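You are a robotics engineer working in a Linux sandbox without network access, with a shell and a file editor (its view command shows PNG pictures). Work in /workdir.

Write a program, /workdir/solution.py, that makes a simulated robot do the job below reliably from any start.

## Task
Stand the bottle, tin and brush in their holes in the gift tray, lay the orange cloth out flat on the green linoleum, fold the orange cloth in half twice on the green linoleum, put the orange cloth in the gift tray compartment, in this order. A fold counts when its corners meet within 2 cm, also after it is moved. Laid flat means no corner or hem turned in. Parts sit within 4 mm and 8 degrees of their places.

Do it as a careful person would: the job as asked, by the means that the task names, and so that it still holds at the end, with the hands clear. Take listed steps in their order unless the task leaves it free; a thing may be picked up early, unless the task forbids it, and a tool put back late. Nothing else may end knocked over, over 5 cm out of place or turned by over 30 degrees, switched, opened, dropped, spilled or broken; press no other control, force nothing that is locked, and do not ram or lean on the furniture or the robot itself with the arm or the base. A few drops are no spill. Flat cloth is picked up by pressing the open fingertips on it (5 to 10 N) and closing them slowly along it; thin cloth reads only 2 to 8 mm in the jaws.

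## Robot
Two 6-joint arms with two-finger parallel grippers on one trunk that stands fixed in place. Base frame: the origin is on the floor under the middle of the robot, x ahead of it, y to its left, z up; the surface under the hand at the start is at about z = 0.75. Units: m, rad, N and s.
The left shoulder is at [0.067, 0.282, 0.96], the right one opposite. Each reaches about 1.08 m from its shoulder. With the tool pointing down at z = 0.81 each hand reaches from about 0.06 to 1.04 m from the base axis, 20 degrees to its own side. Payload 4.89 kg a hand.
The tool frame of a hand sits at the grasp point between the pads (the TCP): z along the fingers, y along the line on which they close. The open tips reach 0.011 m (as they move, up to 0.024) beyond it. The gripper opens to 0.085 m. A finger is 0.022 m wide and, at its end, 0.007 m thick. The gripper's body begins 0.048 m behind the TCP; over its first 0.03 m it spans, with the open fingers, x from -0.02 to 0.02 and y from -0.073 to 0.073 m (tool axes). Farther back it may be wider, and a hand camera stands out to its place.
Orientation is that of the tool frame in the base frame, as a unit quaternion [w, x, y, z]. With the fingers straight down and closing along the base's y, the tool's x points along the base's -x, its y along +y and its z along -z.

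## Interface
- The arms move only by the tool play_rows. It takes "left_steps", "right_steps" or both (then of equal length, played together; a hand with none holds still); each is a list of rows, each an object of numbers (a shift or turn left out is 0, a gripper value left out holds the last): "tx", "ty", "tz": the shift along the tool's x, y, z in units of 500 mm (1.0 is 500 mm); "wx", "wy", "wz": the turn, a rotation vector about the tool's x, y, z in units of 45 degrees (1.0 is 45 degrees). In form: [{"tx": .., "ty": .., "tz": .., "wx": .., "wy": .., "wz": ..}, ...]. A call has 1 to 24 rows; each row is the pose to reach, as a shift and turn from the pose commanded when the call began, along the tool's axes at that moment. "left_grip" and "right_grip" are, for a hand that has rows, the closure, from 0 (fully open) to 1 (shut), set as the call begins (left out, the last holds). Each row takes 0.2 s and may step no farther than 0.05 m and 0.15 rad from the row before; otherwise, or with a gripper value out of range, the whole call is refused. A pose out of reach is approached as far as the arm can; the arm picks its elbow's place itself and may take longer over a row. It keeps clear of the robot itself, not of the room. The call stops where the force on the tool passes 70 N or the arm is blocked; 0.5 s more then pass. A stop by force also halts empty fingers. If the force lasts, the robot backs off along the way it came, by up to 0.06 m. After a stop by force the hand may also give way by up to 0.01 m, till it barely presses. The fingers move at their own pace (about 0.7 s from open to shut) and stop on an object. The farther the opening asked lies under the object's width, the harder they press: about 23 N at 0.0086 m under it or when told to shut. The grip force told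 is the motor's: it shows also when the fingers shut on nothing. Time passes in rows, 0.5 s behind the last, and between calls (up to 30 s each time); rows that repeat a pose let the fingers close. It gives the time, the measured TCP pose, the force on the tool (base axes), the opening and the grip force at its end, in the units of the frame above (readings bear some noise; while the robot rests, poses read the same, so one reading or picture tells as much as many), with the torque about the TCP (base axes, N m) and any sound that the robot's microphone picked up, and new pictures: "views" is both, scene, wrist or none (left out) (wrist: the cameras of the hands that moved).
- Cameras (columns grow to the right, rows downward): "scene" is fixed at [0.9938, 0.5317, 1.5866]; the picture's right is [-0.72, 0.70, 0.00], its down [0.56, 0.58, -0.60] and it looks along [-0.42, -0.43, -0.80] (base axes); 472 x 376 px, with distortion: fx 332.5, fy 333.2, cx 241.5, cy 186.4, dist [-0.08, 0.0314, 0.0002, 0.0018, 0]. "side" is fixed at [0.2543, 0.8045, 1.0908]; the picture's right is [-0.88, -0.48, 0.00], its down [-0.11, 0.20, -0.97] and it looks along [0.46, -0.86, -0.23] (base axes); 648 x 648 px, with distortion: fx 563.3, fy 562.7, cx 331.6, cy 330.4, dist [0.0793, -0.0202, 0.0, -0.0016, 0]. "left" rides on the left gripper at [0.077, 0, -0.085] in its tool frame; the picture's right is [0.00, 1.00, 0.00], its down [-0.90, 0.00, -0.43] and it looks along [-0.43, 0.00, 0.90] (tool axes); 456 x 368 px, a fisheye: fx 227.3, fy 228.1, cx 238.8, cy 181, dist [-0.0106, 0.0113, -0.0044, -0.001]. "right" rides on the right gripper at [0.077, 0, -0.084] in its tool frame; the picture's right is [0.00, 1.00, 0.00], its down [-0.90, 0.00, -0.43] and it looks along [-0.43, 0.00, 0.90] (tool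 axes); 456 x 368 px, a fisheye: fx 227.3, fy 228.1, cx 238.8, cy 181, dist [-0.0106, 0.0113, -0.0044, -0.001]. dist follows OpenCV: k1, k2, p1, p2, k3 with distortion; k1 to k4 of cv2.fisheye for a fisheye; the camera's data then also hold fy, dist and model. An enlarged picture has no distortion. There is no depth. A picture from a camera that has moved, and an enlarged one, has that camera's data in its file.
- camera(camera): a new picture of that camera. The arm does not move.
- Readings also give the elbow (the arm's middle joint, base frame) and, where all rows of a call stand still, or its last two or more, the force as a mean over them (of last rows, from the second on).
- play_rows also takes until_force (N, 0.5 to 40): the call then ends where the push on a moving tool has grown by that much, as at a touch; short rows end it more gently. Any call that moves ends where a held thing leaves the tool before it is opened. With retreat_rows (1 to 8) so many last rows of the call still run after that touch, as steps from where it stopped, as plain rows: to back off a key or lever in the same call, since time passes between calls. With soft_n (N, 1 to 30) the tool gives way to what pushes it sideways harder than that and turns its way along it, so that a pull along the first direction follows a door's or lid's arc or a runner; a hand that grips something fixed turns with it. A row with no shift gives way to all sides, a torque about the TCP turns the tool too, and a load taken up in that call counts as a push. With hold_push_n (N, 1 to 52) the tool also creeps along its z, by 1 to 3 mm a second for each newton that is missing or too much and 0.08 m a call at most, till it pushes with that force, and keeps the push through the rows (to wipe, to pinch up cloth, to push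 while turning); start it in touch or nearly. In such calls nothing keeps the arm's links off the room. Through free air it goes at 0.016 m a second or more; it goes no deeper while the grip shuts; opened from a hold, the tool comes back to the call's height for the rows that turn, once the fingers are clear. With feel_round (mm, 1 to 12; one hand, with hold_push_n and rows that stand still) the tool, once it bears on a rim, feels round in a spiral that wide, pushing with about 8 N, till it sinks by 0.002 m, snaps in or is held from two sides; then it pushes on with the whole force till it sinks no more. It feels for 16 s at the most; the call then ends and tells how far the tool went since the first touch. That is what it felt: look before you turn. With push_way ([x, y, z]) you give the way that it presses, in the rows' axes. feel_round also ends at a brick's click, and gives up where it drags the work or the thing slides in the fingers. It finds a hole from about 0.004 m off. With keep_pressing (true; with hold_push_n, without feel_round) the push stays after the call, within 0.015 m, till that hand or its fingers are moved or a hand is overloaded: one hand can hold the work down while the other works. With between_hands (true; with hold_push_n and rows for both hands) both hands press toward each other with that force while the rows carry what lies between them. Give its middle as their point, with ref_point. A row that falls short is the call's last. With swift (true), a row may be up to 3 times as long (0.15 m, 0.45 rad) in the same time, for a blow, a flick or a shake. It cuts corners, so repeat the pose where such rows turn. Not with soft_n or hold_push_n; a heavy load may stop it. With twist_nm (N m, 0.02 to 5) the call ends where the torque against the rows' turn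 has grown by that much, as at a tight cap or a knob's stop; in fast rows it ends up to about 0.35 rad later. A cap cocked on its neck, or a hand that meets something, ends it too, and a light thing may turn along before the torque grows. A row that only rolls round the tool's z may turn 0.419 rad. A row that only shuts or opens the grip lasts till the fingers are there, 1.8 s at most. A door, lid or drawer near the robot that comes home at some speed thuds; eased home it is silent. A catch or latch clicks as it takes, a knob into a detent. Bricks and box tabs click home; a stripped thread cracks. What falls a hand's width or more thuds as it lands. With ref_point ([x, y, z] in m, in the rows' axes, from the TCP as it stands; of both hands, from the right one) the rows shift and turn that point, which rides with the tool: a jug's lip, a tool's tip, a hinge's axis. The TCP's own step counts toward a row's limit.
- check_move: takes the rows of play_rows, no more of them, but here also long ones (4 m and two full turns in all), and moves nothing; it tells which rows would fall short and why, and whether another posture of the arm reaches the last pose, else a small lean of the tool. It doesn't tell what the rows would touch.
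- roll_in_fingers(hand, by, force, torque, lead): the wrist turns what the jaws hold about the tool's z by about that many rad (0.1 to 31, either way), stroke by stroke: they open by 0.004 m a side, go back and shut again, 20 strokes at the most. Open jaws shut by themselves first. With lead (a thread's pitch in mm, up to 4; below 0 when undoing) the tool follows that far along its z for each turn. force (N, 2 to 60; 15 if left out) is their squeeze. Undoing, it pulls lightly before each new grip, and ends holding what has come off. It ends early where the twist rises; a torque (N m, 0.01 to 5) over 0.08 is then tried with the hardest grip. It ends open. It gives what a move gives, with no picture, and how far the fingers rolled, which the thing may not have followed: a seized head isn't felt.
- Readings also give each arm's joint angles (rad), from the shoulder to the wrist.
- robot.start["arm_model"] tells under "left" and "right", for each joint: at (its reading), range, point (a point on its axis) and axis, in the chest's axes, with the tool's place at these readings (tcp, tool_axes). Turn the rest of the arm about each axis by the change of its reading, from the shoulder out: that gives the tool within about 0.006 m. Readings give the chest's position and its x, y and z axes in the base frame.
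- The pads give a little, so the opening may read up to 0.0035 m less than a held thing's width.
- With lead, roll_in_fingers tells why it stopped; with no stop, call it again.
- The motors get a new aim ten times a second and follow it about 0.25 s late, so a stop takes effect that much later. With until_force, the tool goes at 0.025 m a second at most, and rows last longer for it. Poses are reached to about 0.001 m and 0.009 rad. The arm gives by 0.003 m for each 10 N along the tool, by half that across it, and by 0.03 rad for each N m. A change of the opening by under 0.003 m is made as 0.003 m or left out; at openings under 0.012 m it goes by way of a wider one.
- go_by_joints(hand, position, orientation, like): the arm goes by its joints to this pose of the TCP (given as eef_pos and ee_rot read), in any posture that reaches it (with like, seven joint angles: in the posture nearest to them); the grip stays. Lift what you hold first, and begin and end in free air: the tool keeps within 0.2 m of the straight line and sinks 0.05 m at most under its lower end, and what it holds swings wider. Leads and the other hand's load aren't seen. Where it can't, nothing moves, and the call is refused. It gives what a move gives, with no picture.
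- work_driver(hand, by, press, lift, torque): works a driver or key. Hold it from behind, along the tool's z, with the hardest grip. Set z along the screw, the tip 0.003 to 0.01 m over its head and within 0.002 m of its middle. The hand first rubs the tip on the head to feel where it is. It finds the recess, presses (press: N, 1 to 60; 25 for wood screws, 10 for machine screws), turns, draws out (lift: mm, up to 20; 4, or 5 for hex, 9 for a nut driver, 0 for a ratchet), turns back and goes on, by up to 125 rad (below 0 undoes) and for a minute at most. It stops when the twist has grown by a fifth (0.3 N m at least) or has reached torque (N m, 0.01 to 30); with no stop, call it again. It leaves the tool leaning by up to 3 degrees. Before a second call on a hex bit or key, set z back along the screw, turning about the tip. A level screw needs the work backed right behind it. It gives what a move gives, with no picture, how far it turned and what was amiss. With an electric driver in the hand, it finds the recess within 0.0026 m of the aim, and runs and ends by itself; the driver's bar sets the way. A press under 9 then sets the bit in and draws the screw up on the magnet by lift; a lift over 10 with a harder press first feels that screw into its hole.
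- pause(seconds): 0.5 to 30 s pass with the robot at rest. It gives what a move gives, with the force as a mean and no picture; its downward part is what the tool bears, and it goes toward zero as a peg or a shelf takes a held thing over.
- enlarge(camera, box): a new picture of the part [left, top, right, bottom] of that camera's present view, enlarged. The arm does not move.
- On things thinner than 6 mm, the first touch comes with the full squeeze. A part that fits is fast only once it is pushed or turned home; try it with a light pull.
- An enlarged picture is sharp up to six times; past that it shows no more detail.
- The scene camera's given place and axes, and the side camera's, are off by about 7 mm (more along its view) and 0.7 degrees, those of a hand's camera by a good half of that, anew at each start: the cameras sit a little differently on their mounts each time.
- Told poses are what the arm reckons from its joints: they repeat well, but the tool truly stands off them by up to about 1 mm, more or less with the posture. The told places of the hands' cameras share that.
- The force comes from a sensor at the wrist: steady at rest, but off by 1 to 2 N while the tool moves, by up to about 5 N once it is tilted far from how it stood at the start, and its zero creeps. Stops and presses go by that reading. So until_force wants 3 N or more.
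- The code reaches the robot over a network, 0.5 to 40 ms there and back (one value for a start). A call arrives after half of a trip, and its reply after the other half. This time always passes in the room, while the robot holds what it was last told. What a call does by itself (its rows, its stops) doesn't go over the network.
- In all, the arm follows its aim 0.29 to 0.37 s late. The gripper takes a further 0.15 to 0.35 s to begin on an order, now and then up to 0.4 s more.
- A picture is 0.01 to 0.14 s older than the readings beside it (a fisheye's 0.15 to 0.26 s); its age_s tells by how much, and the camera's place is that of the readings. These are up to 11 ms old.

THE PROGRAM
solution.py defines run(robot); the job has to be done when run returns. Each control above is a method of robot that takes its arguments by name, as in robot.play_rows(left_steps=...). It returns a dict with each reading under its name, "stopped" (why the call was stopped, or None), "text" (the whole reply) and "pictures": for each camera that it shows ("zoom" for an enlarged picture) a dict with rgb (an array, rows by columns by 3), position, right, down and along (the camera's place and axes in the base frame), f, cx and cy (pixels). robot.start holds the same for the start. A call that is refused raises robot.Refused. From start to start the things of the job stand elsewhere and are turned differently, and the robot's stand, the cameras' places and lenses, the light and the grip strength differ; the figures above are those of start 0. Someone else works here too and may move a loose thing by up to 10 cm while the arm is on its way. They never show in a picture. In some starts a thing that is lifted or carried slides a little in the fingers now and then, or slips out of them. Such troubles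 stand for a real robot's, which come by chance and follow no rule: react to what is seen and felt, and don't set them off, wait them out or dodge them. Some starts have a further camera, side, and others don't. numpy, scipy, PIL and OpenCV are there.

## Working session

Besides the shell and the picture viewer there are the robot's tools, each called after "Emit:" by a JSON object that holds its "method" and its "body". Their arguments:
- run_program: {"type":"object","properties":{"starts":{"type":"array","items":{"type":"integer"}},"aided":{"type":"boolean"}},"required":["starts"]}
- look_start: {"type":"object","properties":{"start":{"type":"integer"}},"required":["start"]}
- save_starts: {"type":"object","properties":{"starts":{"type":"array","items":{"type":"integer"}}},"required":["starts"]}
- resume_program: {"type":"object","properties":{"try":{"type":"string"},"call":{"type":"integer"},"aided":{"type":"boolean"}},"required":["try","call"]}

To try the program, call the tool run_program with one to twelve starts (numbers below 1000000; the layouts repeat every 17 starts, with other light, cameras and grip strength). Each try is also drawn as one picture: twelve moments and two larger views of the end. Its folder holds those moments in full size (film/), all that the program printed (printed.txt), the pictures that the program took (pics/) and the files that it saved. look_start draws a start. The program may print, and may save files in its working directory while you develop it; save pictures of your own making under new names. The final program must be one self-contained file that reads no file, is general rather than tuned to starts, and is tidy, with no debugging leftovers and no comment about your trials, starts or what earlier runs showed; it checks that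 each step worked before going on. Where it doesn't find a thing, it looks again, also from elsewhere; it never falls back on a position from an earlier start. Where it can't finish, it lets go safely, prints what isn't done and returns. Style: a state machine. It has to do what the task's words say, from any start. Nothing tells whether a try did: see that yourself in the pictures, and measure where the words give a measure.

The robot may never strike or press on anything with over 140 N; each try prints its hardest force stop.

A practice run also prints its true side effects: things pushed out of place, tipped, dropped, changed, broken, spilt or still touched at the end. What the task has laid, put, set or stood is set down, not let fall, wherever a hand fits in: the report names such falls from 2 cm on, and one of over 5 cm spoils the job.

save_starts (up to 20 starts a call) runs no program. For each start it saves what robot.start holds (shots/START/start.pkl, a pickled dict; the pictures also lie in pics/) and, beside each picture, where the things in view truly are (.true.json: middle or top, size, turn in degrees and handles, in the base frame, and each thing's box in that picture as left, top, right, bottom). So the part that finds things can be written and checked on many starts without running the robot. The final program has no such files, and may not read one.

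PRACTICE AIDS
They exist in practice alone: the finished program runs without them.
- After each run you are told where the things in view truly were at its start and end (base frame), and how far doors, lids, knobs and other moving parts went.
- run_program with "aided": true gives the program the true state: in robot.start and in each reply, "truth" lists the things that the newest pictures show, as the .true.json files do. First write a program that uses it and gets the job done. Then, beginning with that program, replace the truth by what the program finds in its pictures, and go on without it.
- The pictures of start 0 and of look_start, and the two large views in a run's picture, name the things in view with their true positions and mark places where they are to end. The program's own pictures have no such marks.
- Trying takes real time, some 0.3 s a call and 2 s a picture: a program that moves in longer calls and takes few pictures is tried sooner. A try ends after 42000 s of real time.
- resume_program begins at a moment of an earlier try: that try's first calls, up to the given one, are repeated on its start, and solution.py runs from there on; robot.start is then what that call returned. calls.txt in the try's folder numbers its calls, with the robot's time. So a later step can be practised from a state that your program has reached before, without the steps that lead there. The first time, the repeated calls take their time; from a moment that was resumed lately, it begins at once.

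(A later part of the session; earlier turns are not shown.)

View /workdir/dev/m1.png

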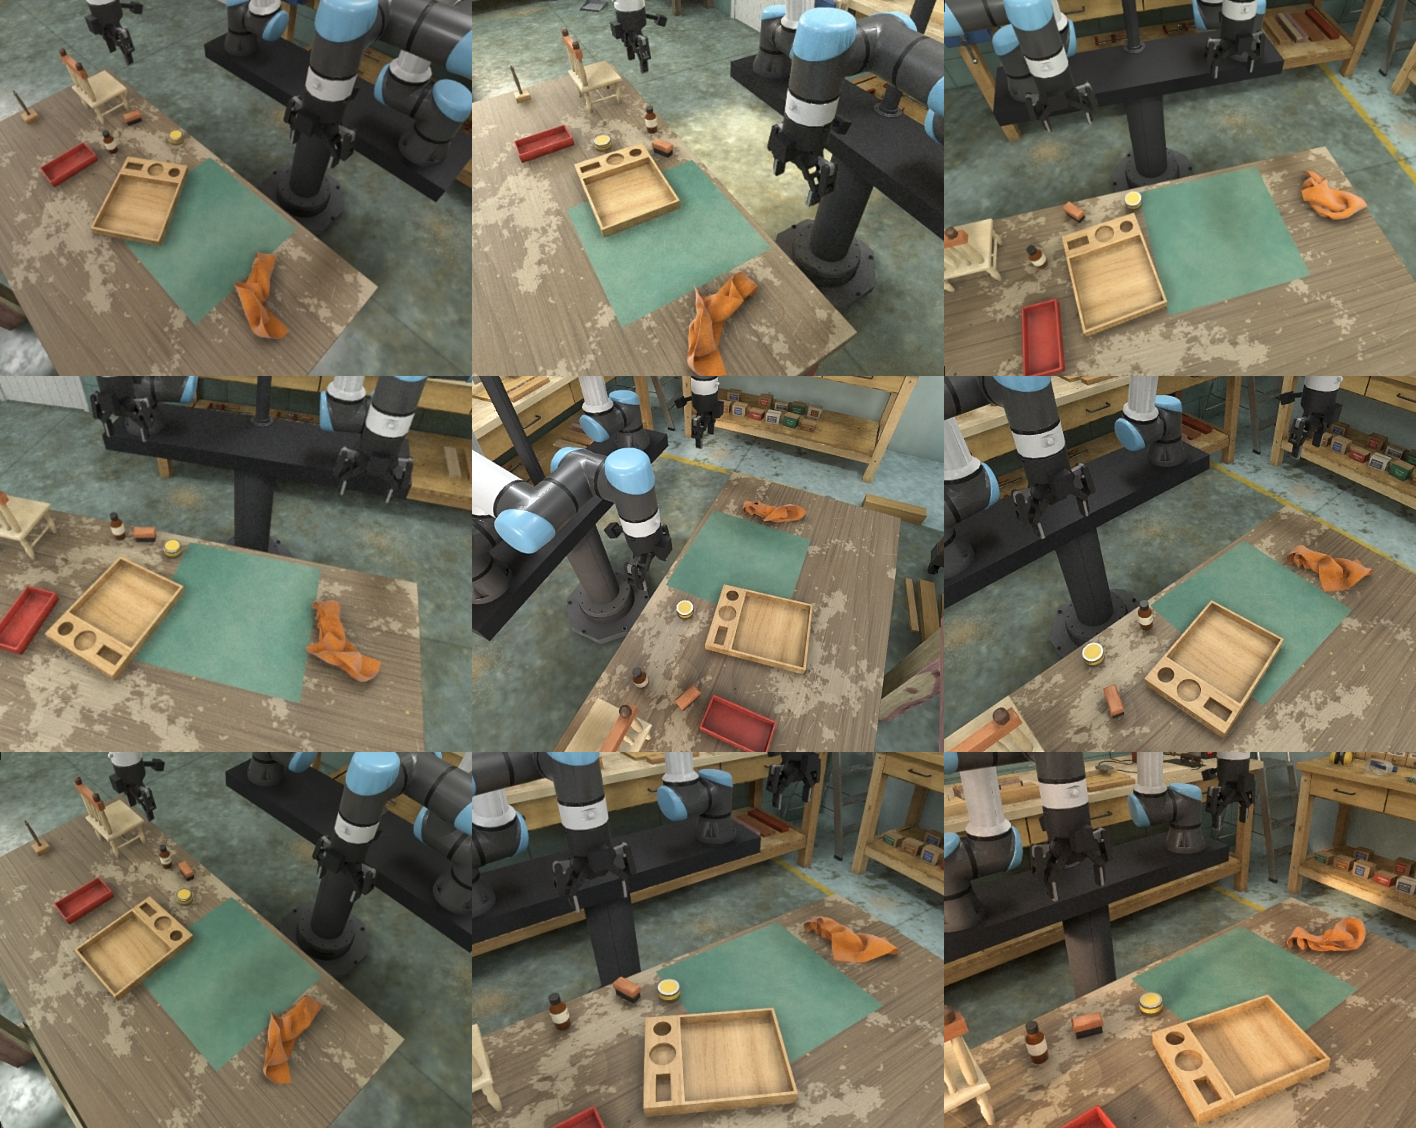

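View /workdir/dev/m2.png

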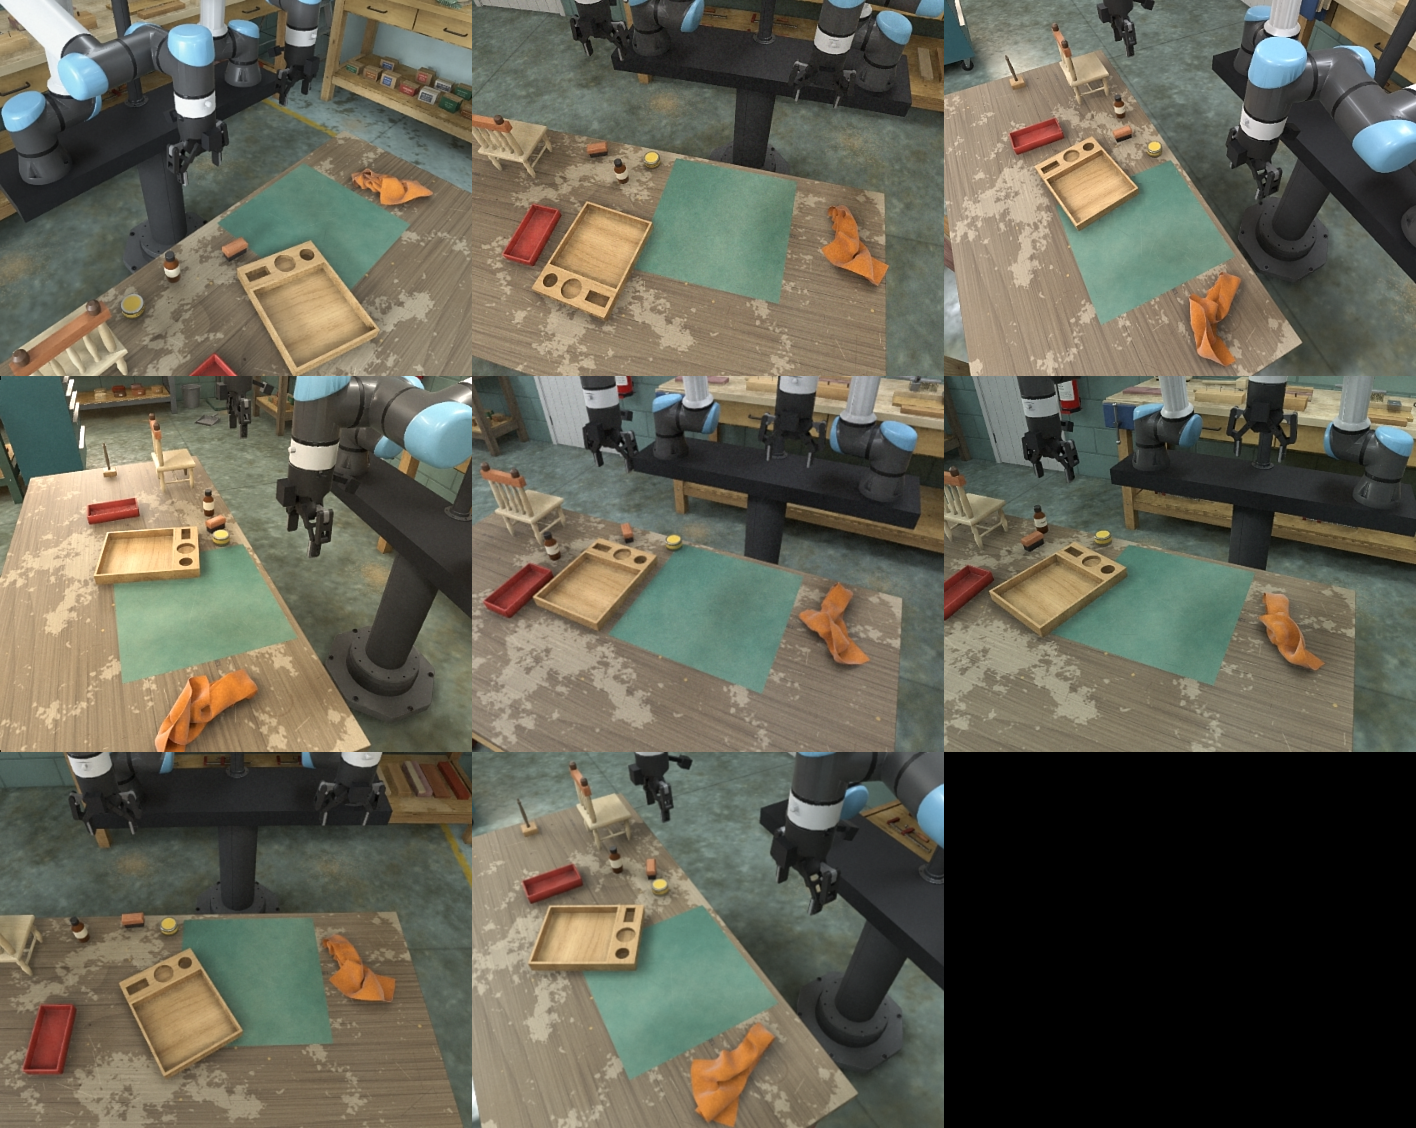

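```bash
cd /workdir; cat > dev/base.py <<'E'
import numpy as np, cv2, pickle, time
from scipy.spatial.transform import Rotation as Rot

HANDS=("left","right")
def quat_to_mat(q): return Rot.from_quat([q[1],q[2],q[3],q[0]]).as_matrix()
def mat_to_quat(R):
    q=Rot.from_matrix(R).as_quat(); return [float(q[3]),float(q[0]),float(q[1]),float(q[2])]
DOWN=np.diag([-1.,1.,-1.])
def tool(yaw=0.,pitch=0.,roll=0.):
    """yaw about base z; pitch>0 swings the fingers toward +x (before yaw)"""
    return Rot.from_euler('z',yaw).as_matrix()@Rot.from_euler('y',-pitch).as_matrix()@Rot.from_euler('x',roll).as_matrix()@DOWN
class Arms:
    def __init__(s,robot):
        s.r=robot; s.last=robot.start; s.n=0
    def pos(s,h): return np.array(s.last[h+'_eef_pos'],float)
    def rot(s,h): return quat_to_mat(s.last[h+'_ee_rot'])
    def call(s,name,**kw):
        r=getattr(s.r,name)(**kw); s.n+=1
        if 'left_eef_pos' in r: s.last=r
        if r.get('stopped'): print('   stopped:',r['stopped'])
        return r
    def rows(s,h,poses):
        p0,R0=s.pos(h),s.rot(h); out=[]
        for p,R in poses:
            t=R0.T@(np.asarray(p)-p0)/0.5; w=Rot.from_matrix(R0.T@R).as_rotvec()/(np.pi/4)
            out.append(dict(zip(('tx','ty','tz','wx','wy','wz'),map(float,np.r_[t,w]))))
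        return out
    def move(s,step=0.045,turn=0.13,grip=None,**kw):
        goals={h:kw.pop(h) for h in HANDS if h in kw}
        goals={h:(np.asarray(g[0],float),s.rot(h) if g[1] is None else g[1]) for h,g in goals.items()}
        n=1; path={}
        for h,(p,R) in goals.items():
            n=max(n,int(np.ceil(np.linalg.norm(p-s.pos(h))/step)),int(np.ceil(Rot.from_matrix(s.rot(h).T@R).magnitude()/turn)))
        for h,(p,R) in goals.items():
            p0,R0=s.pos(h),s.rot(h); w=Rot.from_matrix(R0.T@R).as_rotvec()
            path[h]=[(p0+(p-p0)*k/n,R0@Rot.from_rotvec(w*k/n).as_matrix()) for k in range(1,n+1)]
        return s.play(path,grip=grip,**kw)
    def play(s,path,grip=None,**kw):
        n=len(next(iter(path.values())))
        for i in range(0,n,20):
            a={h+'_steps':s.rows(h,path[h][i:i+20]) for h in path}
            if grip is not None:
                for h in path:
                    g=grip.get(h) if isinstance(grip,dict) else grip
                    if g is not None: a[h+'_grip']=float(g)
            r=s.call('play_rows',**a,**kw)
            if r.get('stopped'): break
        return r
    def grip(s,h,g,n=1,**kw):
        hs=[h] if isinstance(h,str) else h
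        a={}
        for h in hs: a[h+'_steps']=[{}]*n; a[h+'_grip']=float(g)
        return s.call('play_rows',**a,**kw)
    def pic(s,c): return s.call('camera',camera=c)['pictures'][c]
    def zoom(s,c,box): return s.call('enlarge',camera=c,box=[int(b) for b in box])['pictures']['zoom']
def project(pic,P):
    P=np.asarray(P,float); d=P-pic['position']
    x,y,z=d@pic['right'],d@pic['down'],d@pic['along']
    m=pic.get('model'); k=pic.get('dist')
    if m=='fisheye':
        r=np.hypot(x,y)+1e-12; t=np.arctan2(r,z); t2=t*t
        td=t*(1+t2*(k[0]+t2*(k[1]+t2*(k[2]+t2*k[3])))); u,v=x/r*td,y/r*td
    else:
        u,v=x/z,y/z
        if m=='radial':
            r2=u*u+v*v; g=1+r2*(k[0]+r2*(k[1]+r2*k[4]))
            u,v=u*g+2*k[2]*u*v+k[3]*(r2+2*u*u),v*g+k[2]*(r2+2*v*v)+2*k[3]*u*v
    return np.stack([pic['cx']+pic['f']*u,pic['cy']+pic.get('fy',pic['f'])*v],-1)
def thing(r,name):
    t=r['truth']
    if isinstance(t,dict): t=t.get('things',t)
    for x in t:
        if x['name']==name: return x
E
cat > dev/e1.py <<'E'
def run(robot):
    A=Arms(robot); s=robot.start
    print(s['truth'])
    tray=thing(s,'oak gift tray'); cl=thing(s,'orange cloth')
    c=np.array(cl['centre']); t=np.array(tray['centre'])
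    R=tool(0,-0.443)
    def at(c,h):
        cam=np.array([c[0],c[1],0.75+h]); return cam-R@np.array([0.077,0,-0.085])
    t0=time.time()
    r=A.move(left=(at(c,0.30),R),right=(at(t,0.30),R),views='both'); print(r['text'],time.time()-t0)
    out=[r]
    for h in HANDS:
        t0=time.time();z=A.zoom(h,[120,60,360,300]); print({k:(v.shape if k=='rgb' else v) for k,v in z.items()},time.time()-t0); out.append(z)
    for n in('oil bottle','beeswax tin','wax brush'):
        o=np.array(thing(s,n)['centre'])
        r=A.move(right=(o+[0,0,0.2],tool()),views='wrist')
        u=project(r['pictures']['right'],o)
        z=A.zoom('right',[u[0]-45,u[1]-45,u[0]+45,u[1]+45]); out+= [r,z]
    u=project(s['pictures']['side'],t)
    z=A.zoom('side',[200,280,460,440]);print({k:(v.shape if k=='rgb' else v) for k,v in z.items()})
    z=A.zoom('side',[0,400,240,560])
    z=A.zoom('scene',[220,240,320,350]);print({k:(v.shape if k=='rgb' else v) for k,v in z.items()})
    pickle.dump(out,open('e1.pkl','wb'))
E
cat dev/base.py dev/e1.py > solution.py
```

```text
(no output)
```

Emit:
{"method": "run_program", "body": {"starts": [0], "aided": true}}

```text
start 0: the program ran to its end; ended at 8 s after 12 calls; force stops 0; side effects: none; picture: runs/002_start0/film.png
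truly, at the start (base frame, m): oak gift tray middle [0.809, -0.081, 0.765], turned -56.0 degrees; oil bottle middle [0.768, -0.329, 0.794], turned 12.0 degrees; beeswax tin middle [0.582, -0.21, 0.765], turned -164.0 degrees; wax brush middle [0.636, -0.4, 0.77], turned -16.0 degrees; orange cloth middle [0.762, 0.362, 0.767], its own corners [[0.705, 0.289, 0.751], [0.757, 0.349, 0.751], [0.776, 0.478, 0.751], [0.785, 0.302, 0.76]], 21% lying open; green linoleum top [0.74, 0.12, 0.75], turned -90.0 degrees; gift tray compartment top [0.836, -0.062, 0.755], turned -56.0 degrees; walnut finial middle [0.72, -0.48, 0.993], turned -90.0 degrees; crest rail middle [0.72, -0.54, 0.968], turned -90.0 degrees; chair spindle middle [0.72, -0.51, 0.904], turned -90.0 degrees; chair spindle middle [0.72, -0.54, 0.904], turned -90.0 degrees; walnut finial middle [0.72, -0.6, 0.993], turned -90.0 degrees; chair spindle middle [0.72, -0.57, 0.904], turned -90.0 degrees; doll chair middle [0.67, -0.54, 0.871], turned -90.0 degrees; scrap tray middle [0.91, -0.37, 0.765], turned -90.0 degrees
truly, at the end (base frame, m): oak gift tray middle [0.809, -0.081, 0.765], turned -56.0 degrees; oil bottle middle [0.768, -0.329, 0.794], turned 12.0 degrees; beeswax tin middle [0.582, -0.21, 0.765], turned -164.0 degrees; wax brush middle [0.636, -0.4, 0.77], turned -16.0 degrees; orange cloth middle [0.762, 0.362, 0.767], its own corners [[0.705, 0.289, 0.751], [0.757, 0.349, 0.751], [0.776, 0.478, 0.751], [0.785, 0.302, 0.76]], 21% lying open; green linoleum top [0.74, 0.12, 0.75], turned -90.0 degrees; gift tray compartment top [0.836, -0.062, 0.755], turned -56.0 degrees; walnut finial middle [0.72, -0.48, 0.993], turned -90.0 degrees; chair spindle middle [0.72, -0.51, 0.904],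 turned -90.0 degrees; crest rail middle [0.72, -0.54, 0.968], turned -90.0 degrees; chair spindle middle [0.72, -0.54, 0.904], turned -90.0 degrees; doll chair middle [0.67, -0.54, 0.871], turned -90.0 degrees; chair spindle middle [0.72, -0.57, 0.904], turned -90.0 degrees; walnut finial middle [0.72, -0.6, 0.993], turned -90.0 degrees; scrap tray middle [0.91, -0.37, 0.765], turned -90.0 degrees
 spindle', 'centre': [0.72, -0.57, 0.904], 'size': [0.014, 0.014, 0.126], 'yaw': -90.0, 'tilt': 0, 'foot_top_z': [0.841, 0.966]}, {'name': 'doll chair', 'centre': [0.67, -0.54, 0.871], 'size': [0.156, 0.14, 0.243], 'yaw': -90.0, 'tilt': 0, 'foot_top_z': [0.75, 0.993]}, {'name': 'scrap tray', 'centre': [0.91, -0.37, 0.765], 'size': [0.085, 0.165, 0.03], 'yaw': -90.0, 'tilt': 0, 'foot_top_z': [0.75, 0.78]}]
time: 2.3
left_eef_pos: [0.7679, 0.3559, 0.96]
left_ee_rot: [-0.191, 0.001, 0.982, -0.001]
left_force: [-0.8, -0.1, -0.3]
left_moment: [0.03, -0.08, -0.02]
left_width: 0.0853
left_grasp_force: 0.1
left_joint angles: [-0.087, 0.805, 0.0, 0.85, 1.272, 1.602, -0.084]
left_elbow: [0.3661, 0.44, 1.255]
right_eef_pos: [0.802, -0.1238, 0.9706]
right_ee_rot: [-0.171, -0.001, 0.985, 0.0]
right_force: [0.2, -0.4, 0.0]
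right_moment: [0.06, 0.03, -0.03]
right_width: 0.0853
right_grasp_force: 0.0
right_joint angles: [0.192, 1.208, 0.0, 0.051, 0.922, 1.508, 0.18]
right_elbow: [0.4491, -0.3371, 1.111]
right hand out of reach, approached as far as the arm can: row 7 (row 7: joint 3 at its end (1 is at the shoulder); short by 0.027 m and 0.035 rad)
left joints allow a turn about the tool's z of: [2.967, -3.142]
right joints allow a turn about the tool's z of: [2.793, -3.142]
chest position: [0.0, 0.0001, 0.9599]
chest axes: [[1.0, 0.0, -0.0001], [0.0, 1.0, -0.0001], [0.0001, 0.0001, 1.0]] 7.445980787277222
{'position': array([0.7282, 0.3561, 1.0662]), 'right': array([ 6.0e-04,  1.0e+00, -2.1e-03]), 'down': array([ 9.982e-01, -5.000e-04,  5.860e-02]), 'along': array([ 0.0586, -0.0021, -0.9982]), 'f': 346.2, 'cx': 224.9, 'cy': 230.2, 'age_s': 0.199, 'rgb': (456, 456, 3)} 0.9996738433837891
{'position': array([ 0.7583, -0.1233,  1.0759]), 'right': array([-0.0013,  1.    , -0.001 ]), 'down': array([0.9951, 0.0014, 0.0984]), 'along': array([ 9.840e-02, -8.000e-04, -9.951e-01]), 'f': 346.2, 'cx': 224.9, 'cy': 230.2, 'age_s': 0.178, 'rgb': (456, 456, 3)} 0.9965786933898926
{'position': array([0.2543, 0.8045, 1.0908]), 'right': array([-0.8795, -0.4759,  0.    ]), 'down': array([-0.1083,  0.2001, -0.9738]), 'along': array([ 0.4634, -0.8564, -0.2275]), 'f': 1410.0, 'cx': 327.4, 'cy': 250.1, 'age_s': 0.056, 'rgb': (648, 648, 3)}
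{'position': array([0.9938, 0.5317, 1.5866]), 'right': array([-0.7175,  0.6966,  0.    ]), 'down': array([ 0.5588,  0.5756, -0.597 ]), 'along': array([-0.4158, -0.4283, -0.8023]), 'f': 1107.0, 'cx': 139.4, 'cy': -178.6, 'age_s': 0.037, 'rgb': (376, 472, 3)}
```

```bash
cd /workdir; ls runs/002_start0 runs/002_start0/pics runs/002_start0/film; cat runs/002_start0/calls.txt | cut -c1-200; cat > dev/mont.py <<'E'
import sys,cv2,numpy as np
def montage(ims,cols=3,size=456,labels=None):
    out=[]
    for i,im in enumerate(ims):
        if isinstance(im,str): im=cv2.imread(im)
        s=size/max(im.shape[:2]); im=cv2.resize(im,None,fx=s,fy=s,interpolation=cv2.INTER_AREA if s<1 else cv2.INTER_CUBIC)
        if im.ndim==2: im=np.dstack([im]*3)
        if labels: cv2.putText(im,str(labels[i]),(3,14),0,0.45,(255,255,255),1)
        out.append(im)
    H=max(o.shape[0] for o in out); W=max(o.shape[1] for o in out)
    out=[np.pad(o,((0,H-o.shape[0]),(0,W-o.shape[1]),(0,0))) for o in out]
    while len(out)%cols: out.append(np.zeros_like(out[0]))
    return np.vstack([np.hstack(out[i:i+cols]) for i in range(0,len(out),cols)])
if __name__=='__main__':
    cols=int(sys.argv[1]); size=int(sys.argv[2]); f=sys.argv[3:]
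    cv2.imwrite('/workdir/dev/m.png',montage(f,cols,size,[x.split('/')[-1][:-4] for x in f]))
E
python3 dev/mont.py 3 456 runs/002_start0/pics/*zoom*.png runs/002_start0/pics/001_right.png
```

```text
runs/002_start0:
calls.txt
e1.pkl
film
film.png
pics
printed.txt
solution.py

runs/002_start0/film:
00_0s.png
01_0s.png
02_2s.png
03_2s.png
04_2s.png
05_2s.png
06_7s.png
07_7s.png
08_7s.png
09_7s.png
10_8s.png
11_8s.png

runs/002_start0/pics:
000_left.json
000_left.png
000_right.json
000_right.png
000_scene.json
000_scene.png
000_side.json
000_side.png
001_left.json
001_left.png
001_right.json
001_right.png
001_scene.json
001_scene.png
002_zoom.json
002_zoom.png
003_zoom.json
003_zoom.png
004_right.json
004_right.png
005_zoom.json
005_zoom.png
006_right.json
006_right.png
007_zoom.json
007_zoom.png
008_right.json
008_right.png
010_zoom.json
010_zoom.png
011_zoom.json
011_zoom.png
012_zoom.json
012_zoom.png
013_zoom.json
013_zoom.png
1 2.3 s play_rows
2 2.3 s enlarge
3 2.4 s enlarge
4 4.2 s play_rows
5 4.2 s enlarge
6 5.8 s play_rows
7 5.8 s enlarge
8 7.5 s play_rows
9 7.5 s enlarge
10 7.5 s enlarge
11 7.5 s enlarge
12 7.6 s enlarge
```

View /workdir/dev/m.png

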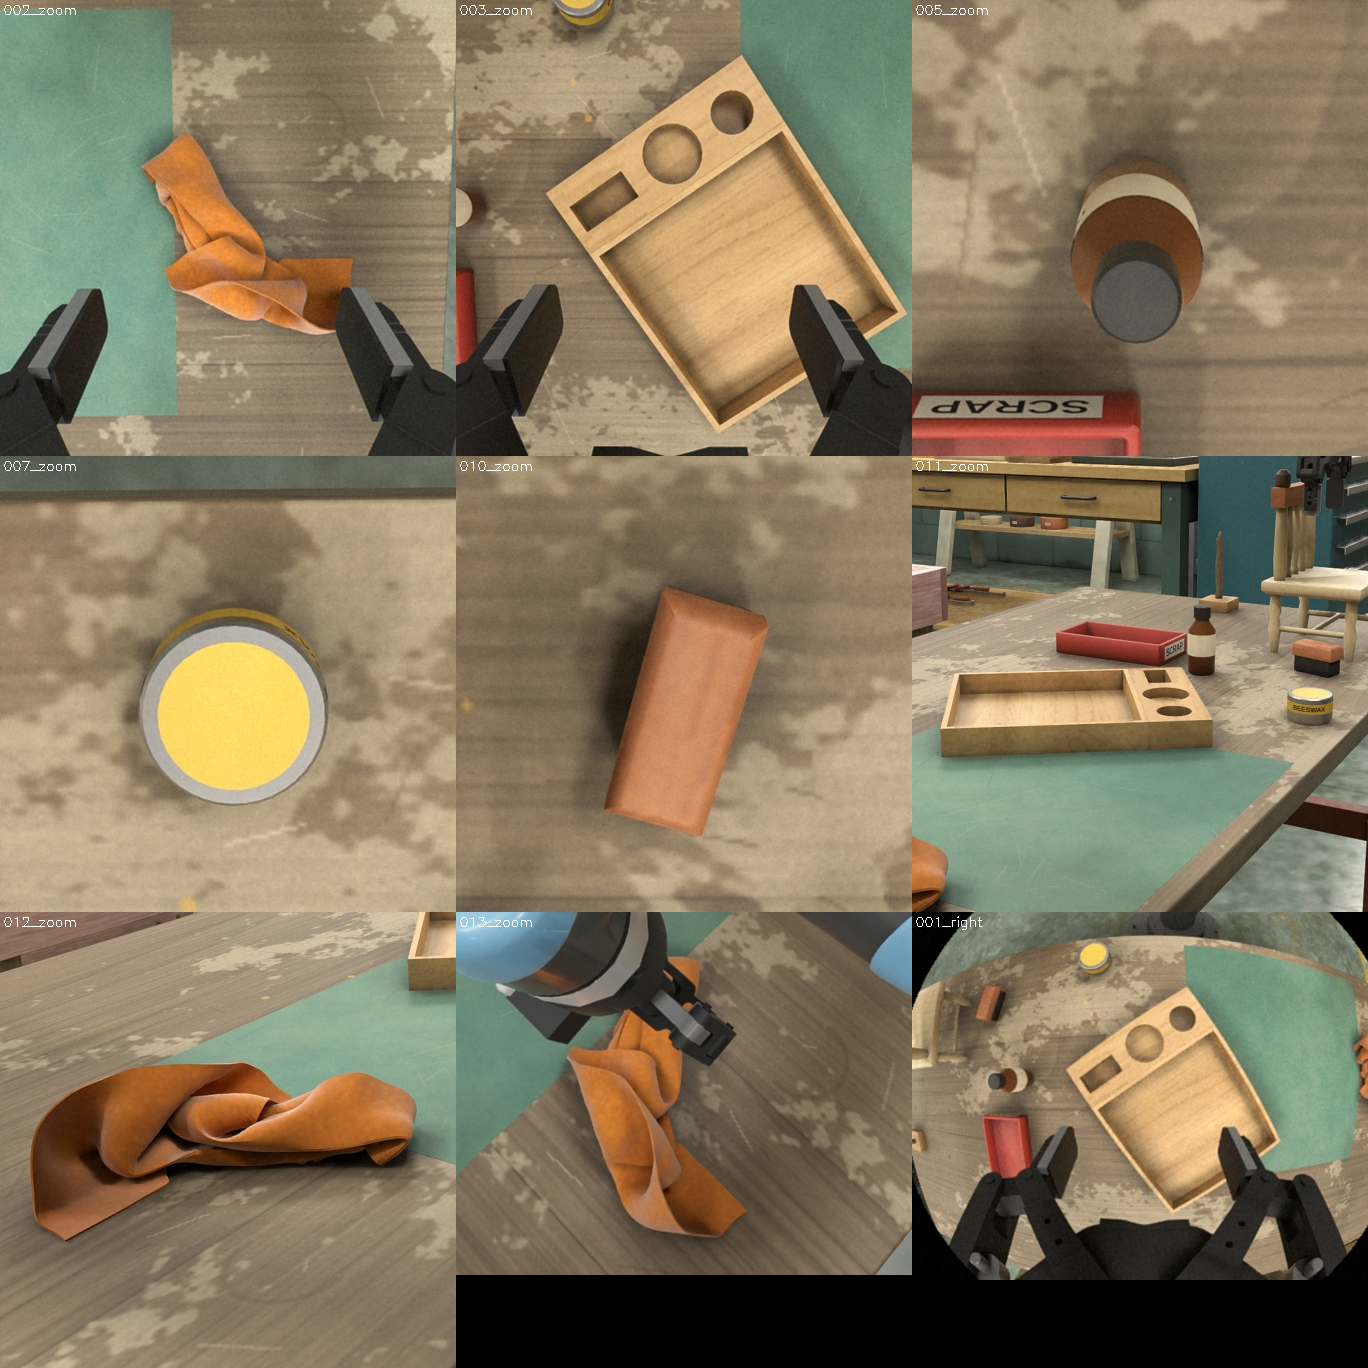

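```bash
cd /workdir; cat > dev/kin.py <<'E'
import numpy as np, pickle
from scipy.spatial.transform import Rotation as Rot
from base import *
class Kin:
    def __init__(s,start,h):
        m=start['arm_model'][h]; s.idx=[0,1,3,4,5,6]
        s.at=np.array(m['at'])[s.idx]; s.rng=np.array(m['range'])[s.idx]
        s.pt=np.array(m['point'])[s.idx]+start['chest position']; s.ax=np.array(m['axis'])[s.idx]
        s.ax/=np.linalg.norm(s.ax,axis=1)[:,None]
        s.tcp=np.array(m['tcp'])+start['chest position']; s.R=np.array(m['tool_axes']).T
    def fk(s,q):
        R=np.eye(3); t=np.zeros(3); P=[];A=[]
        for i in range(6):
            p=R@s.pt[i]+t; a=R@s.ax[i]; P.append(p);A.append(a)
            Q=Rot.from_rotvec(a*(q[i]-s.at[i])).as_matrix(); R=Q@R; t=Q@(t-p)+p
        return R@s.tcp+t,R@s.R,np.array(P),np.array(A)
    def ik(s,p,R,q=None):
        q=s.at.copy() if q is None else q.copy()
        for it in range(100):
            t,Q,P,A=s.fk(q); e=np.r_[p-t,0.3*Rot.from_matrix(R@Q.T).as_rotvec()]
            if np.linalg.norm(e)<1e-4: break
            J=np.vstack([np.cross(A,t-P).T,0.3*A.T]); d=J.T@np.linalg.solve(J@J.T+1e-4*np.eye(6),e)
            q=np.clip(q+d*min(1,0.3/np.abs(d).max()),s.rng[:,0],s.rng[:,1])
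        return q,np.linalg.norm(e)
if __name__=='__main__':
    st=pickle.load(open('../shots/0/start.pkl','rb'))
    np.set_printoptions(precision=3,suppress=True)
    for h in HANDS:
        K=Kin(st,h); print(h,K.pt)
        for pitch in(0,0.3,0.6,0.9):
          for z in (0.76,0.9,1.1,1.2):
            row=[]
            for y in(-0.5,-0.3,-0.15,0,0.15,0.3,0.5):
                q=None;best=0
                for x in np.arange(0.4,1.2,0.01):
                    q,e=K.ik(np.array([x,y,z]),tool(0,pitch),q)
                    if e<1e-3 and q[2]>0.15: best=x
                    elif best: break
                row.append(best)
            print(pitch,z,np.array(row))
        break
E
cd dev; time python3 kin.py
```

```text
left [[0.06  0.42  0.96 ]
 [0.067 0.282 0.96 ]
 [0.076 0.414 1.385]
 [0.466 0.434 1.343]
 [0.472 0.307 1.343]
 [0.572 0.312 1.243]]
0 0.76 [0.   0.63 0.78 0.88 0.94 0.97 0.97]
0 0.9 [0.   0.6  0.76 0.86 0.92 0.95 0.96]
0 1.1 [0.   0.47 0.66 0.77 0.84 0.88 0.88]
0 1.2 [0.   0.   0.57 0.7  0.77 0.81 0.82]
0.3 0.76 [0.   0.7  0.85 0.95 1.01 1.04 1.04]
0.3 0.9 [0.   0.68 0.83 0.93 0.99 1.03 1.03]
0.3 1.1 [0.   0.57 0.75 0.86 0.93 0.96 0.97]
0.3 1.2 [0.   0.44 0.67 0.8  0.87 0.91 0.91]
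0.6 0.76 [0.   0.75 0.9  1.   1.06 1.09 1.09]
0.6 0.9 [0.   0.75 0.9  0.99 1.05 1.09 1.09]
0.6 1.1 [0.   0.66 0.83 0.94 1.01 1.04 1.05]
0.6 1.2 [0.   0.57 0.77 0.89 0.96 1.   1.  ]
0.9 0.76 [0.   0.77 0.92 1.02 1.08 1.11 1.12]
0.9 0.9 [0.   0.78 0.93 1.03 1.09 1.12 1.13]
0.9 1.1 [0.   0.73 0.89 1.   1.06 1.1  1.1 ]
0.9 1.2 [0.   0.67 0.85 0.96 1.03 1.06 1.07]
real	0m42.596s
user	0m42.620s
sys	0m0.063s
```

```bash
cd /workdir; cat > dev/e2.py <<'E'
np.set_printoptions(precision=4,suppress=True,linewidth=200)
def show(A,h,tag):
    r=A.last; print(tag,r['time'],A.pos(h),'F',r[h+'_force'],'w',r[h+'_width'],r[h+'_grasp_force'])
def cl(r):
    c=thing(r,'orange cloth')
    if c: print('   cloth',c['own_corners'],c['lies_open'],c['top_z'])
    return c
def run(robot):
    A=Arms(robot); s=robot.start
    c=np.array(thing(s,'orange cloth')['own_corners'][2])
    d=np.array([0.7,-0.7,0])
    p=c+d*0.025; R=tool(np.radians(45))
    A.move(left=([p[0],p[1],0.86],R),grip=0.55,views='wrist'); show(A,'left','above')
    A.move(left=([p[0],p[1],0.785],R)); show(A,'left','near')
    A.move(left=([p[0],p[1],0.76],R),step=0.004,until_force=4,views='wrist'); show(A,'left','touch')
    r=A.grip('left',0.55,3,hold_push_n=6); show(A,'left','press'); print(r['text'])
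    for g in(0.7,0.85,1.0):
        r=A.grip('left',g,3,hold_push_n=6); show(A,'left','close')
    A.zoom('side',[0,400,240,600]); A.pic('left')
    for z in (0.85,1.0,1.2):
        r=A.move(left=([p[0],p[1]-(z-0.75)*0.4,z],R),step=0.03); show(A,'left','lift')
        r=A.call('camera',camera='side'); cl(r)
    r=A.call('pause',seconds=2);r=A.call('camera',camera='scene'); cl(r)
    A.move(right=([0.7,-0.1,1.05],tool(np.pi/2,1.1)),views='wrist'); show(A,'right','look')
E
cat dev/base.py dev/e2.py > solution.py
```

```text
(no output)
```

Emit:
{"method": "run_program", "body": {"starts": [0], "aided": true}}

```text
start 0: the program ran to its end; ended at 28 s after 18 calls; force stops 0; side effects: none; picture: runs/003_start0/film.png
truly, at the start (base frame, m): oak gift tray middle [0.809, -0.081, 0.765], turned -56.0 degrees; oil bottle middle [0.768, -0.329, 0.794], turned 12.0 degrees; beeswax tin middle [0.582, -0.21, 0.765], turned -164.0 degrees; wax brush middle [0.636, -0.4, 0.77], turned -16.0 degrees; orange cloth middle [0.762, 0.362, 0.767], its own corners [[0.705, 0.289, 0.751], [0.757, 0.349, 0.751], [0.776, 0.478, 0.751], [0.785, 0.302, 0.76]], 21% lying open; green linoleum top [0.74, 0.12, 0.75], turned -90.0 degrees; gift tray compartment top [0.836, -0.062, 0.755], turned -56.0 degrees; walnut finial middle [0.72, -0.48, 0.993], turned -90.0 degrees; crest rail middle [0.72, -0.54, 0.968], turned -90.0 degrees; chair spindle middle [0.72, -0.51, 0.904], turned -90.0 degrees; chair spindle middle [0.72, -0.54, 0.904], turned -90.0 degrees; walnut finial middle [0.72, -0.6, 0.993], turned -90.0 degrees; chair spindle middle [0.72, -0.57, 0.904], turned -90.0 degrees; doll chair middle [0.67, -0.54, 0.871], turned -90.0 degrees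; scrap tray middle [0.91, -0.37, 0.765], turned -90.0 degrees
truly, at the end (base frame, m): oak gift tray middle [0.809, -0.081, 0.765], turned -56.0 degrees; oil bottle middle [0.768, -0.329, 0.794], turned 12.0 degrees; beeswax tin middle [0.582, -0.21, 0.765], turned -164.0 degrees; wax brush middle [0.636, -0.4, 0.77], turned -16.0 degrees; orange cloth middle [0.76, 0.368, 0.766], its own corners [[0.705, 0.289, 0.751], [0.755, 0.352, 0.751], [0.778, 0.48, 0.751], [0.789, 0.311, 0.76]], 21% lying open; green linoleum top [0.74, 0.12, 0.75], turned -90.0 degrees; gift tray compartment top [0.836, -0.062, 0.755], turned -56.0 degrees; walnut finial middle [0.72, -0.48, 0.993], turned -90.0 degrees; chair spindle middle [0.72, -0.51, 0.904], turned -90.0 degrees; crest rail middle [0.72, -0.54, 0.968], turned -90.0 degrees; scrap tray middle [0.91, -0.37, 0.765], turned -90.0 degrees
above 2.3 [0.7932 0.4602 0.8597] F [0.1, -0.4, -0.4] w 0.0384 0.1
near 3.3 [0.7935 0.4607 0.7852] F [-0.2, -0.4, 0.3] w 0.0384 0.0
   stopped: stopped in row 5 (left hand): the force on the tool changed by as much as was asked; the commanded pose now lies on the row's line, as far along as the tool got
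touch 4.8 [0.7935 0.4607 0.7741] F [0.1, 0.5, 1.9] w 0.0384 0.5
press 6.1 [0.7936 0.4606 0.7739] F [-0.6, 0.4, 4.9] w 0.0388 0.9
time: 6.1
left_eef_pos: [0.7936, 0.4606, 0.7739]
left_ee_rot: [0.0, -0.384, 0.924, 0.002]
left_force: [-0.6, 0.4, 4.9]
left_mean force: [-0.56, 0.34, 4.64]
left_moment: [-0.05, 0.08, 0.0]
left_width: 0.0388
left_grasp_force: 0.9
left_joint angles: [-0.237, 0.815, 0.0, 1.4, 2.215, 1.574, 0.55]
left_elbow: [0.362, 0.486, 1.2511]
right_eef_pos: [0.6524, -0.2876, 1.0854]
right_ee_rot: [0.001, 0.0, 1.0, 0.0]
right_force: [0.1, 0.1, -0.1]
right_mean force: [0.06, -0.03, -0.23]
right_moment: [-0.02, 0.02, 0.0]
right_width: 0.0853
right_grasp_force: 0.1
right_joint angles: [-0.003, 0.244, 0.0, 1.442, 1.688, 1.571, -0.003]
right_elbow: [0.1629, -0.4129, 1.3721]
left joints allow a turn about the tool's z of: [3.491, -2.443]
chest position: [-0.0002, -0.0001, 0.9599]
chest axes: [[1.0, 0.0, 0.0002], [0.0, 1.0, 0.0001], [-0.0002, -0.0001, 1.0]]
close 8.3 [0.7944 0.4606 0.775 ] F [-0.3, 1.3, 5.7] w 0.0256 0.8
close 10.3 [0.7942 0.4605 0.7754] F [-0.3, 0.8, 5.7] w 0.0124 1.1
close 16.3 [0.7942 0.4605 0.7752] F [-0.9, -0.1, 5.9] w 0.0 2.2
lift 17.6 [0.7933 0.4209 0.847 ] F [-0.2, -0.1, -0.7] w 0.0 0.2
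   cloth [[0.705, 0.289, 0.751], [0.755, 0.352, 0.751], [0.778, 0.48, 0.751], [0.789, 0.311, 0.76]] 0.21 0.812
lift 19.4 [0.7943 0.3607 0.999 ] F [0.4, -0.4, -0.9] w 0.0 0.0
   cloth [[0.705, 0.289, 0.751], [0.755, 0.352, 0.751], [0.778, 0.48, 0.751], [0.789, 0.311, 0.76]] 0.21 0.812
lift 21.7 [0.7935 0.2797 1.2005] F [-0.4, -0.6, -0.2] w 0.0 0.1
   cloth [[0.705, 0.289, 0.751], [0.755, 0.352, 0.751], [0.778, 0.48, 0.751], [0.789, 0.311, 0.76]] 0.21 0.812
   cloth [[0.705, 0.289, 0.751], [0.755, 0.352, 0.751], [0.778, 0.48, 0.751], [0.789, 0.311, 0.76]] 0.21 0.812
look 27.9 [ 0.6999 -0.0999  1.0504] F [1.3, -2.4, -1.4] w 0.0853 0.0
```

```bash
cd /workdir; ls runs/003_start0/pics/*.png; python3 dev/mont.py 2 600 $(ls runs/003_start0/pics/*.png | grep -v 000_ | head -4)
```

```text
runs/003_start0/pics/000_left.png
runs/003_start0/pics/000_right.png
runs/003_start0/pics/000_scene.png
runs/003_start0/pics/000_side.png
runs/003_start0/pics/001_left.png
runs/003_start0/pics/003_left.png
runs/003_start0/pics/010_zoom.png
runs/003_start0/pics/011_left.png
runs/003_start0/pics/013_side.png
runs/003_start0/pics/015_side.png
runs/003_start0/pics/018_side.png
runs/003_start0/pics/020_scene.png
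runs/003_start0/pics/021_right.png
```

View /workdir/dev/m.png

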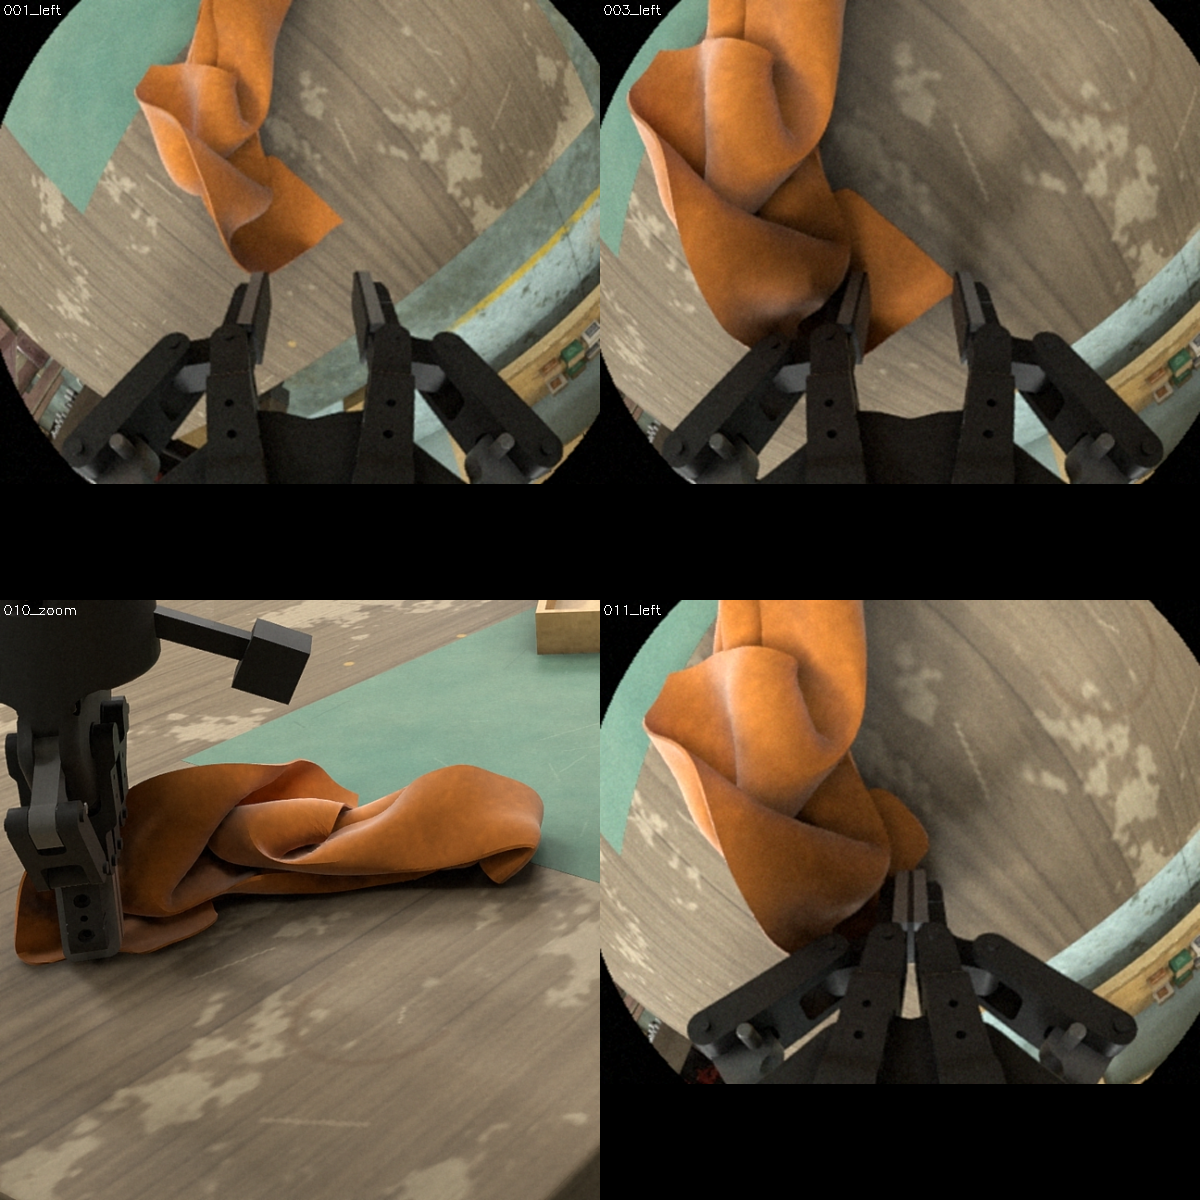

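```bash
cd /workdir; python3 - <<'E'
import pickle
L=[pickle.load(open(f'shots/{s}/start.pkl','rb'))['left_eef_pos'][:2] for s in range(17)]
open('dev/devutil.py','w').write('''np.set_printoptions(precision=4,suppress=True,linewidth=200)
_L=np.array(%r)
def layout(s): return int(np.argmin(np.linalg.norm(_L-np.array(s['left_eef_pos'][:2]),axis=1)))
def show(A,h,tag):
    r=A.last; print(tag,r['time'],A.pos(h),'F',r[h+'_force'],'w',r[h+'_width'],r[h+'_grasp_force'])
def cl(r):
    c=thing(r,'orange cloth')
    if c: print('   cloth',c['own_corners'],c['lies_open'],c['top_z'])
    return c
def closure(w): return float(np.clip(1-w/0.0853,0,1))
'''%L)
E
cat > dev/e2.py <<'E'
def run(robot):
    A=Arms(robot); s=robot.start; k=layout(s)
    oc=np.array(thing(s,'orange cloth')['own_corners']); c=oc[2]
    d=np.array(thing(s,'orange cloth')['centre'])-c; d[2]=0; d/=np.linalg.norm(d)
    inn,w,dy={3:(0.045,0.06,0),5:(0.035,0.06,np.pi/2),7:(0.02,0.08,0),10:(0.06,0.08,0)}[k]
    p=c+d*inn; R=tool(np.arctan2(-d[1],-d[0])-np.pi/2+dy)
    A.move(left=([p[0],p[1],0.86],R),grip=closure(w),views='wrist')
    A.move(left=([p[0],p[1],0.785],R))
    A.move(left=([p[0],p[1],0.755],R),step=0.004,until_force=4,views='wrist'); show(A,'left','touch')
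    r=A.grip('left',closure(w),3,hold_push_n=7); show(A,'left','press')
    for ww in np.arange(w-0.015,-0.014,-0.015):
        r=A.grip('left',closure(ww),2,hold_push_n=7); show(A,'left','close')
    A.pic('left')
    for z in (0.85,1.2):
        r=A.move(left=([p[0],p[1]-(z-0.75)*0.4,z],R),step=0.03); show(A,'left','lift')
    r=A.call('pause',seconds=2);r=A.call('camera',camera='side'); cl(r)
E
cat dev/base.py dev/devutil.py dev/e2.py > solution.py
```

```text
(no output)
```

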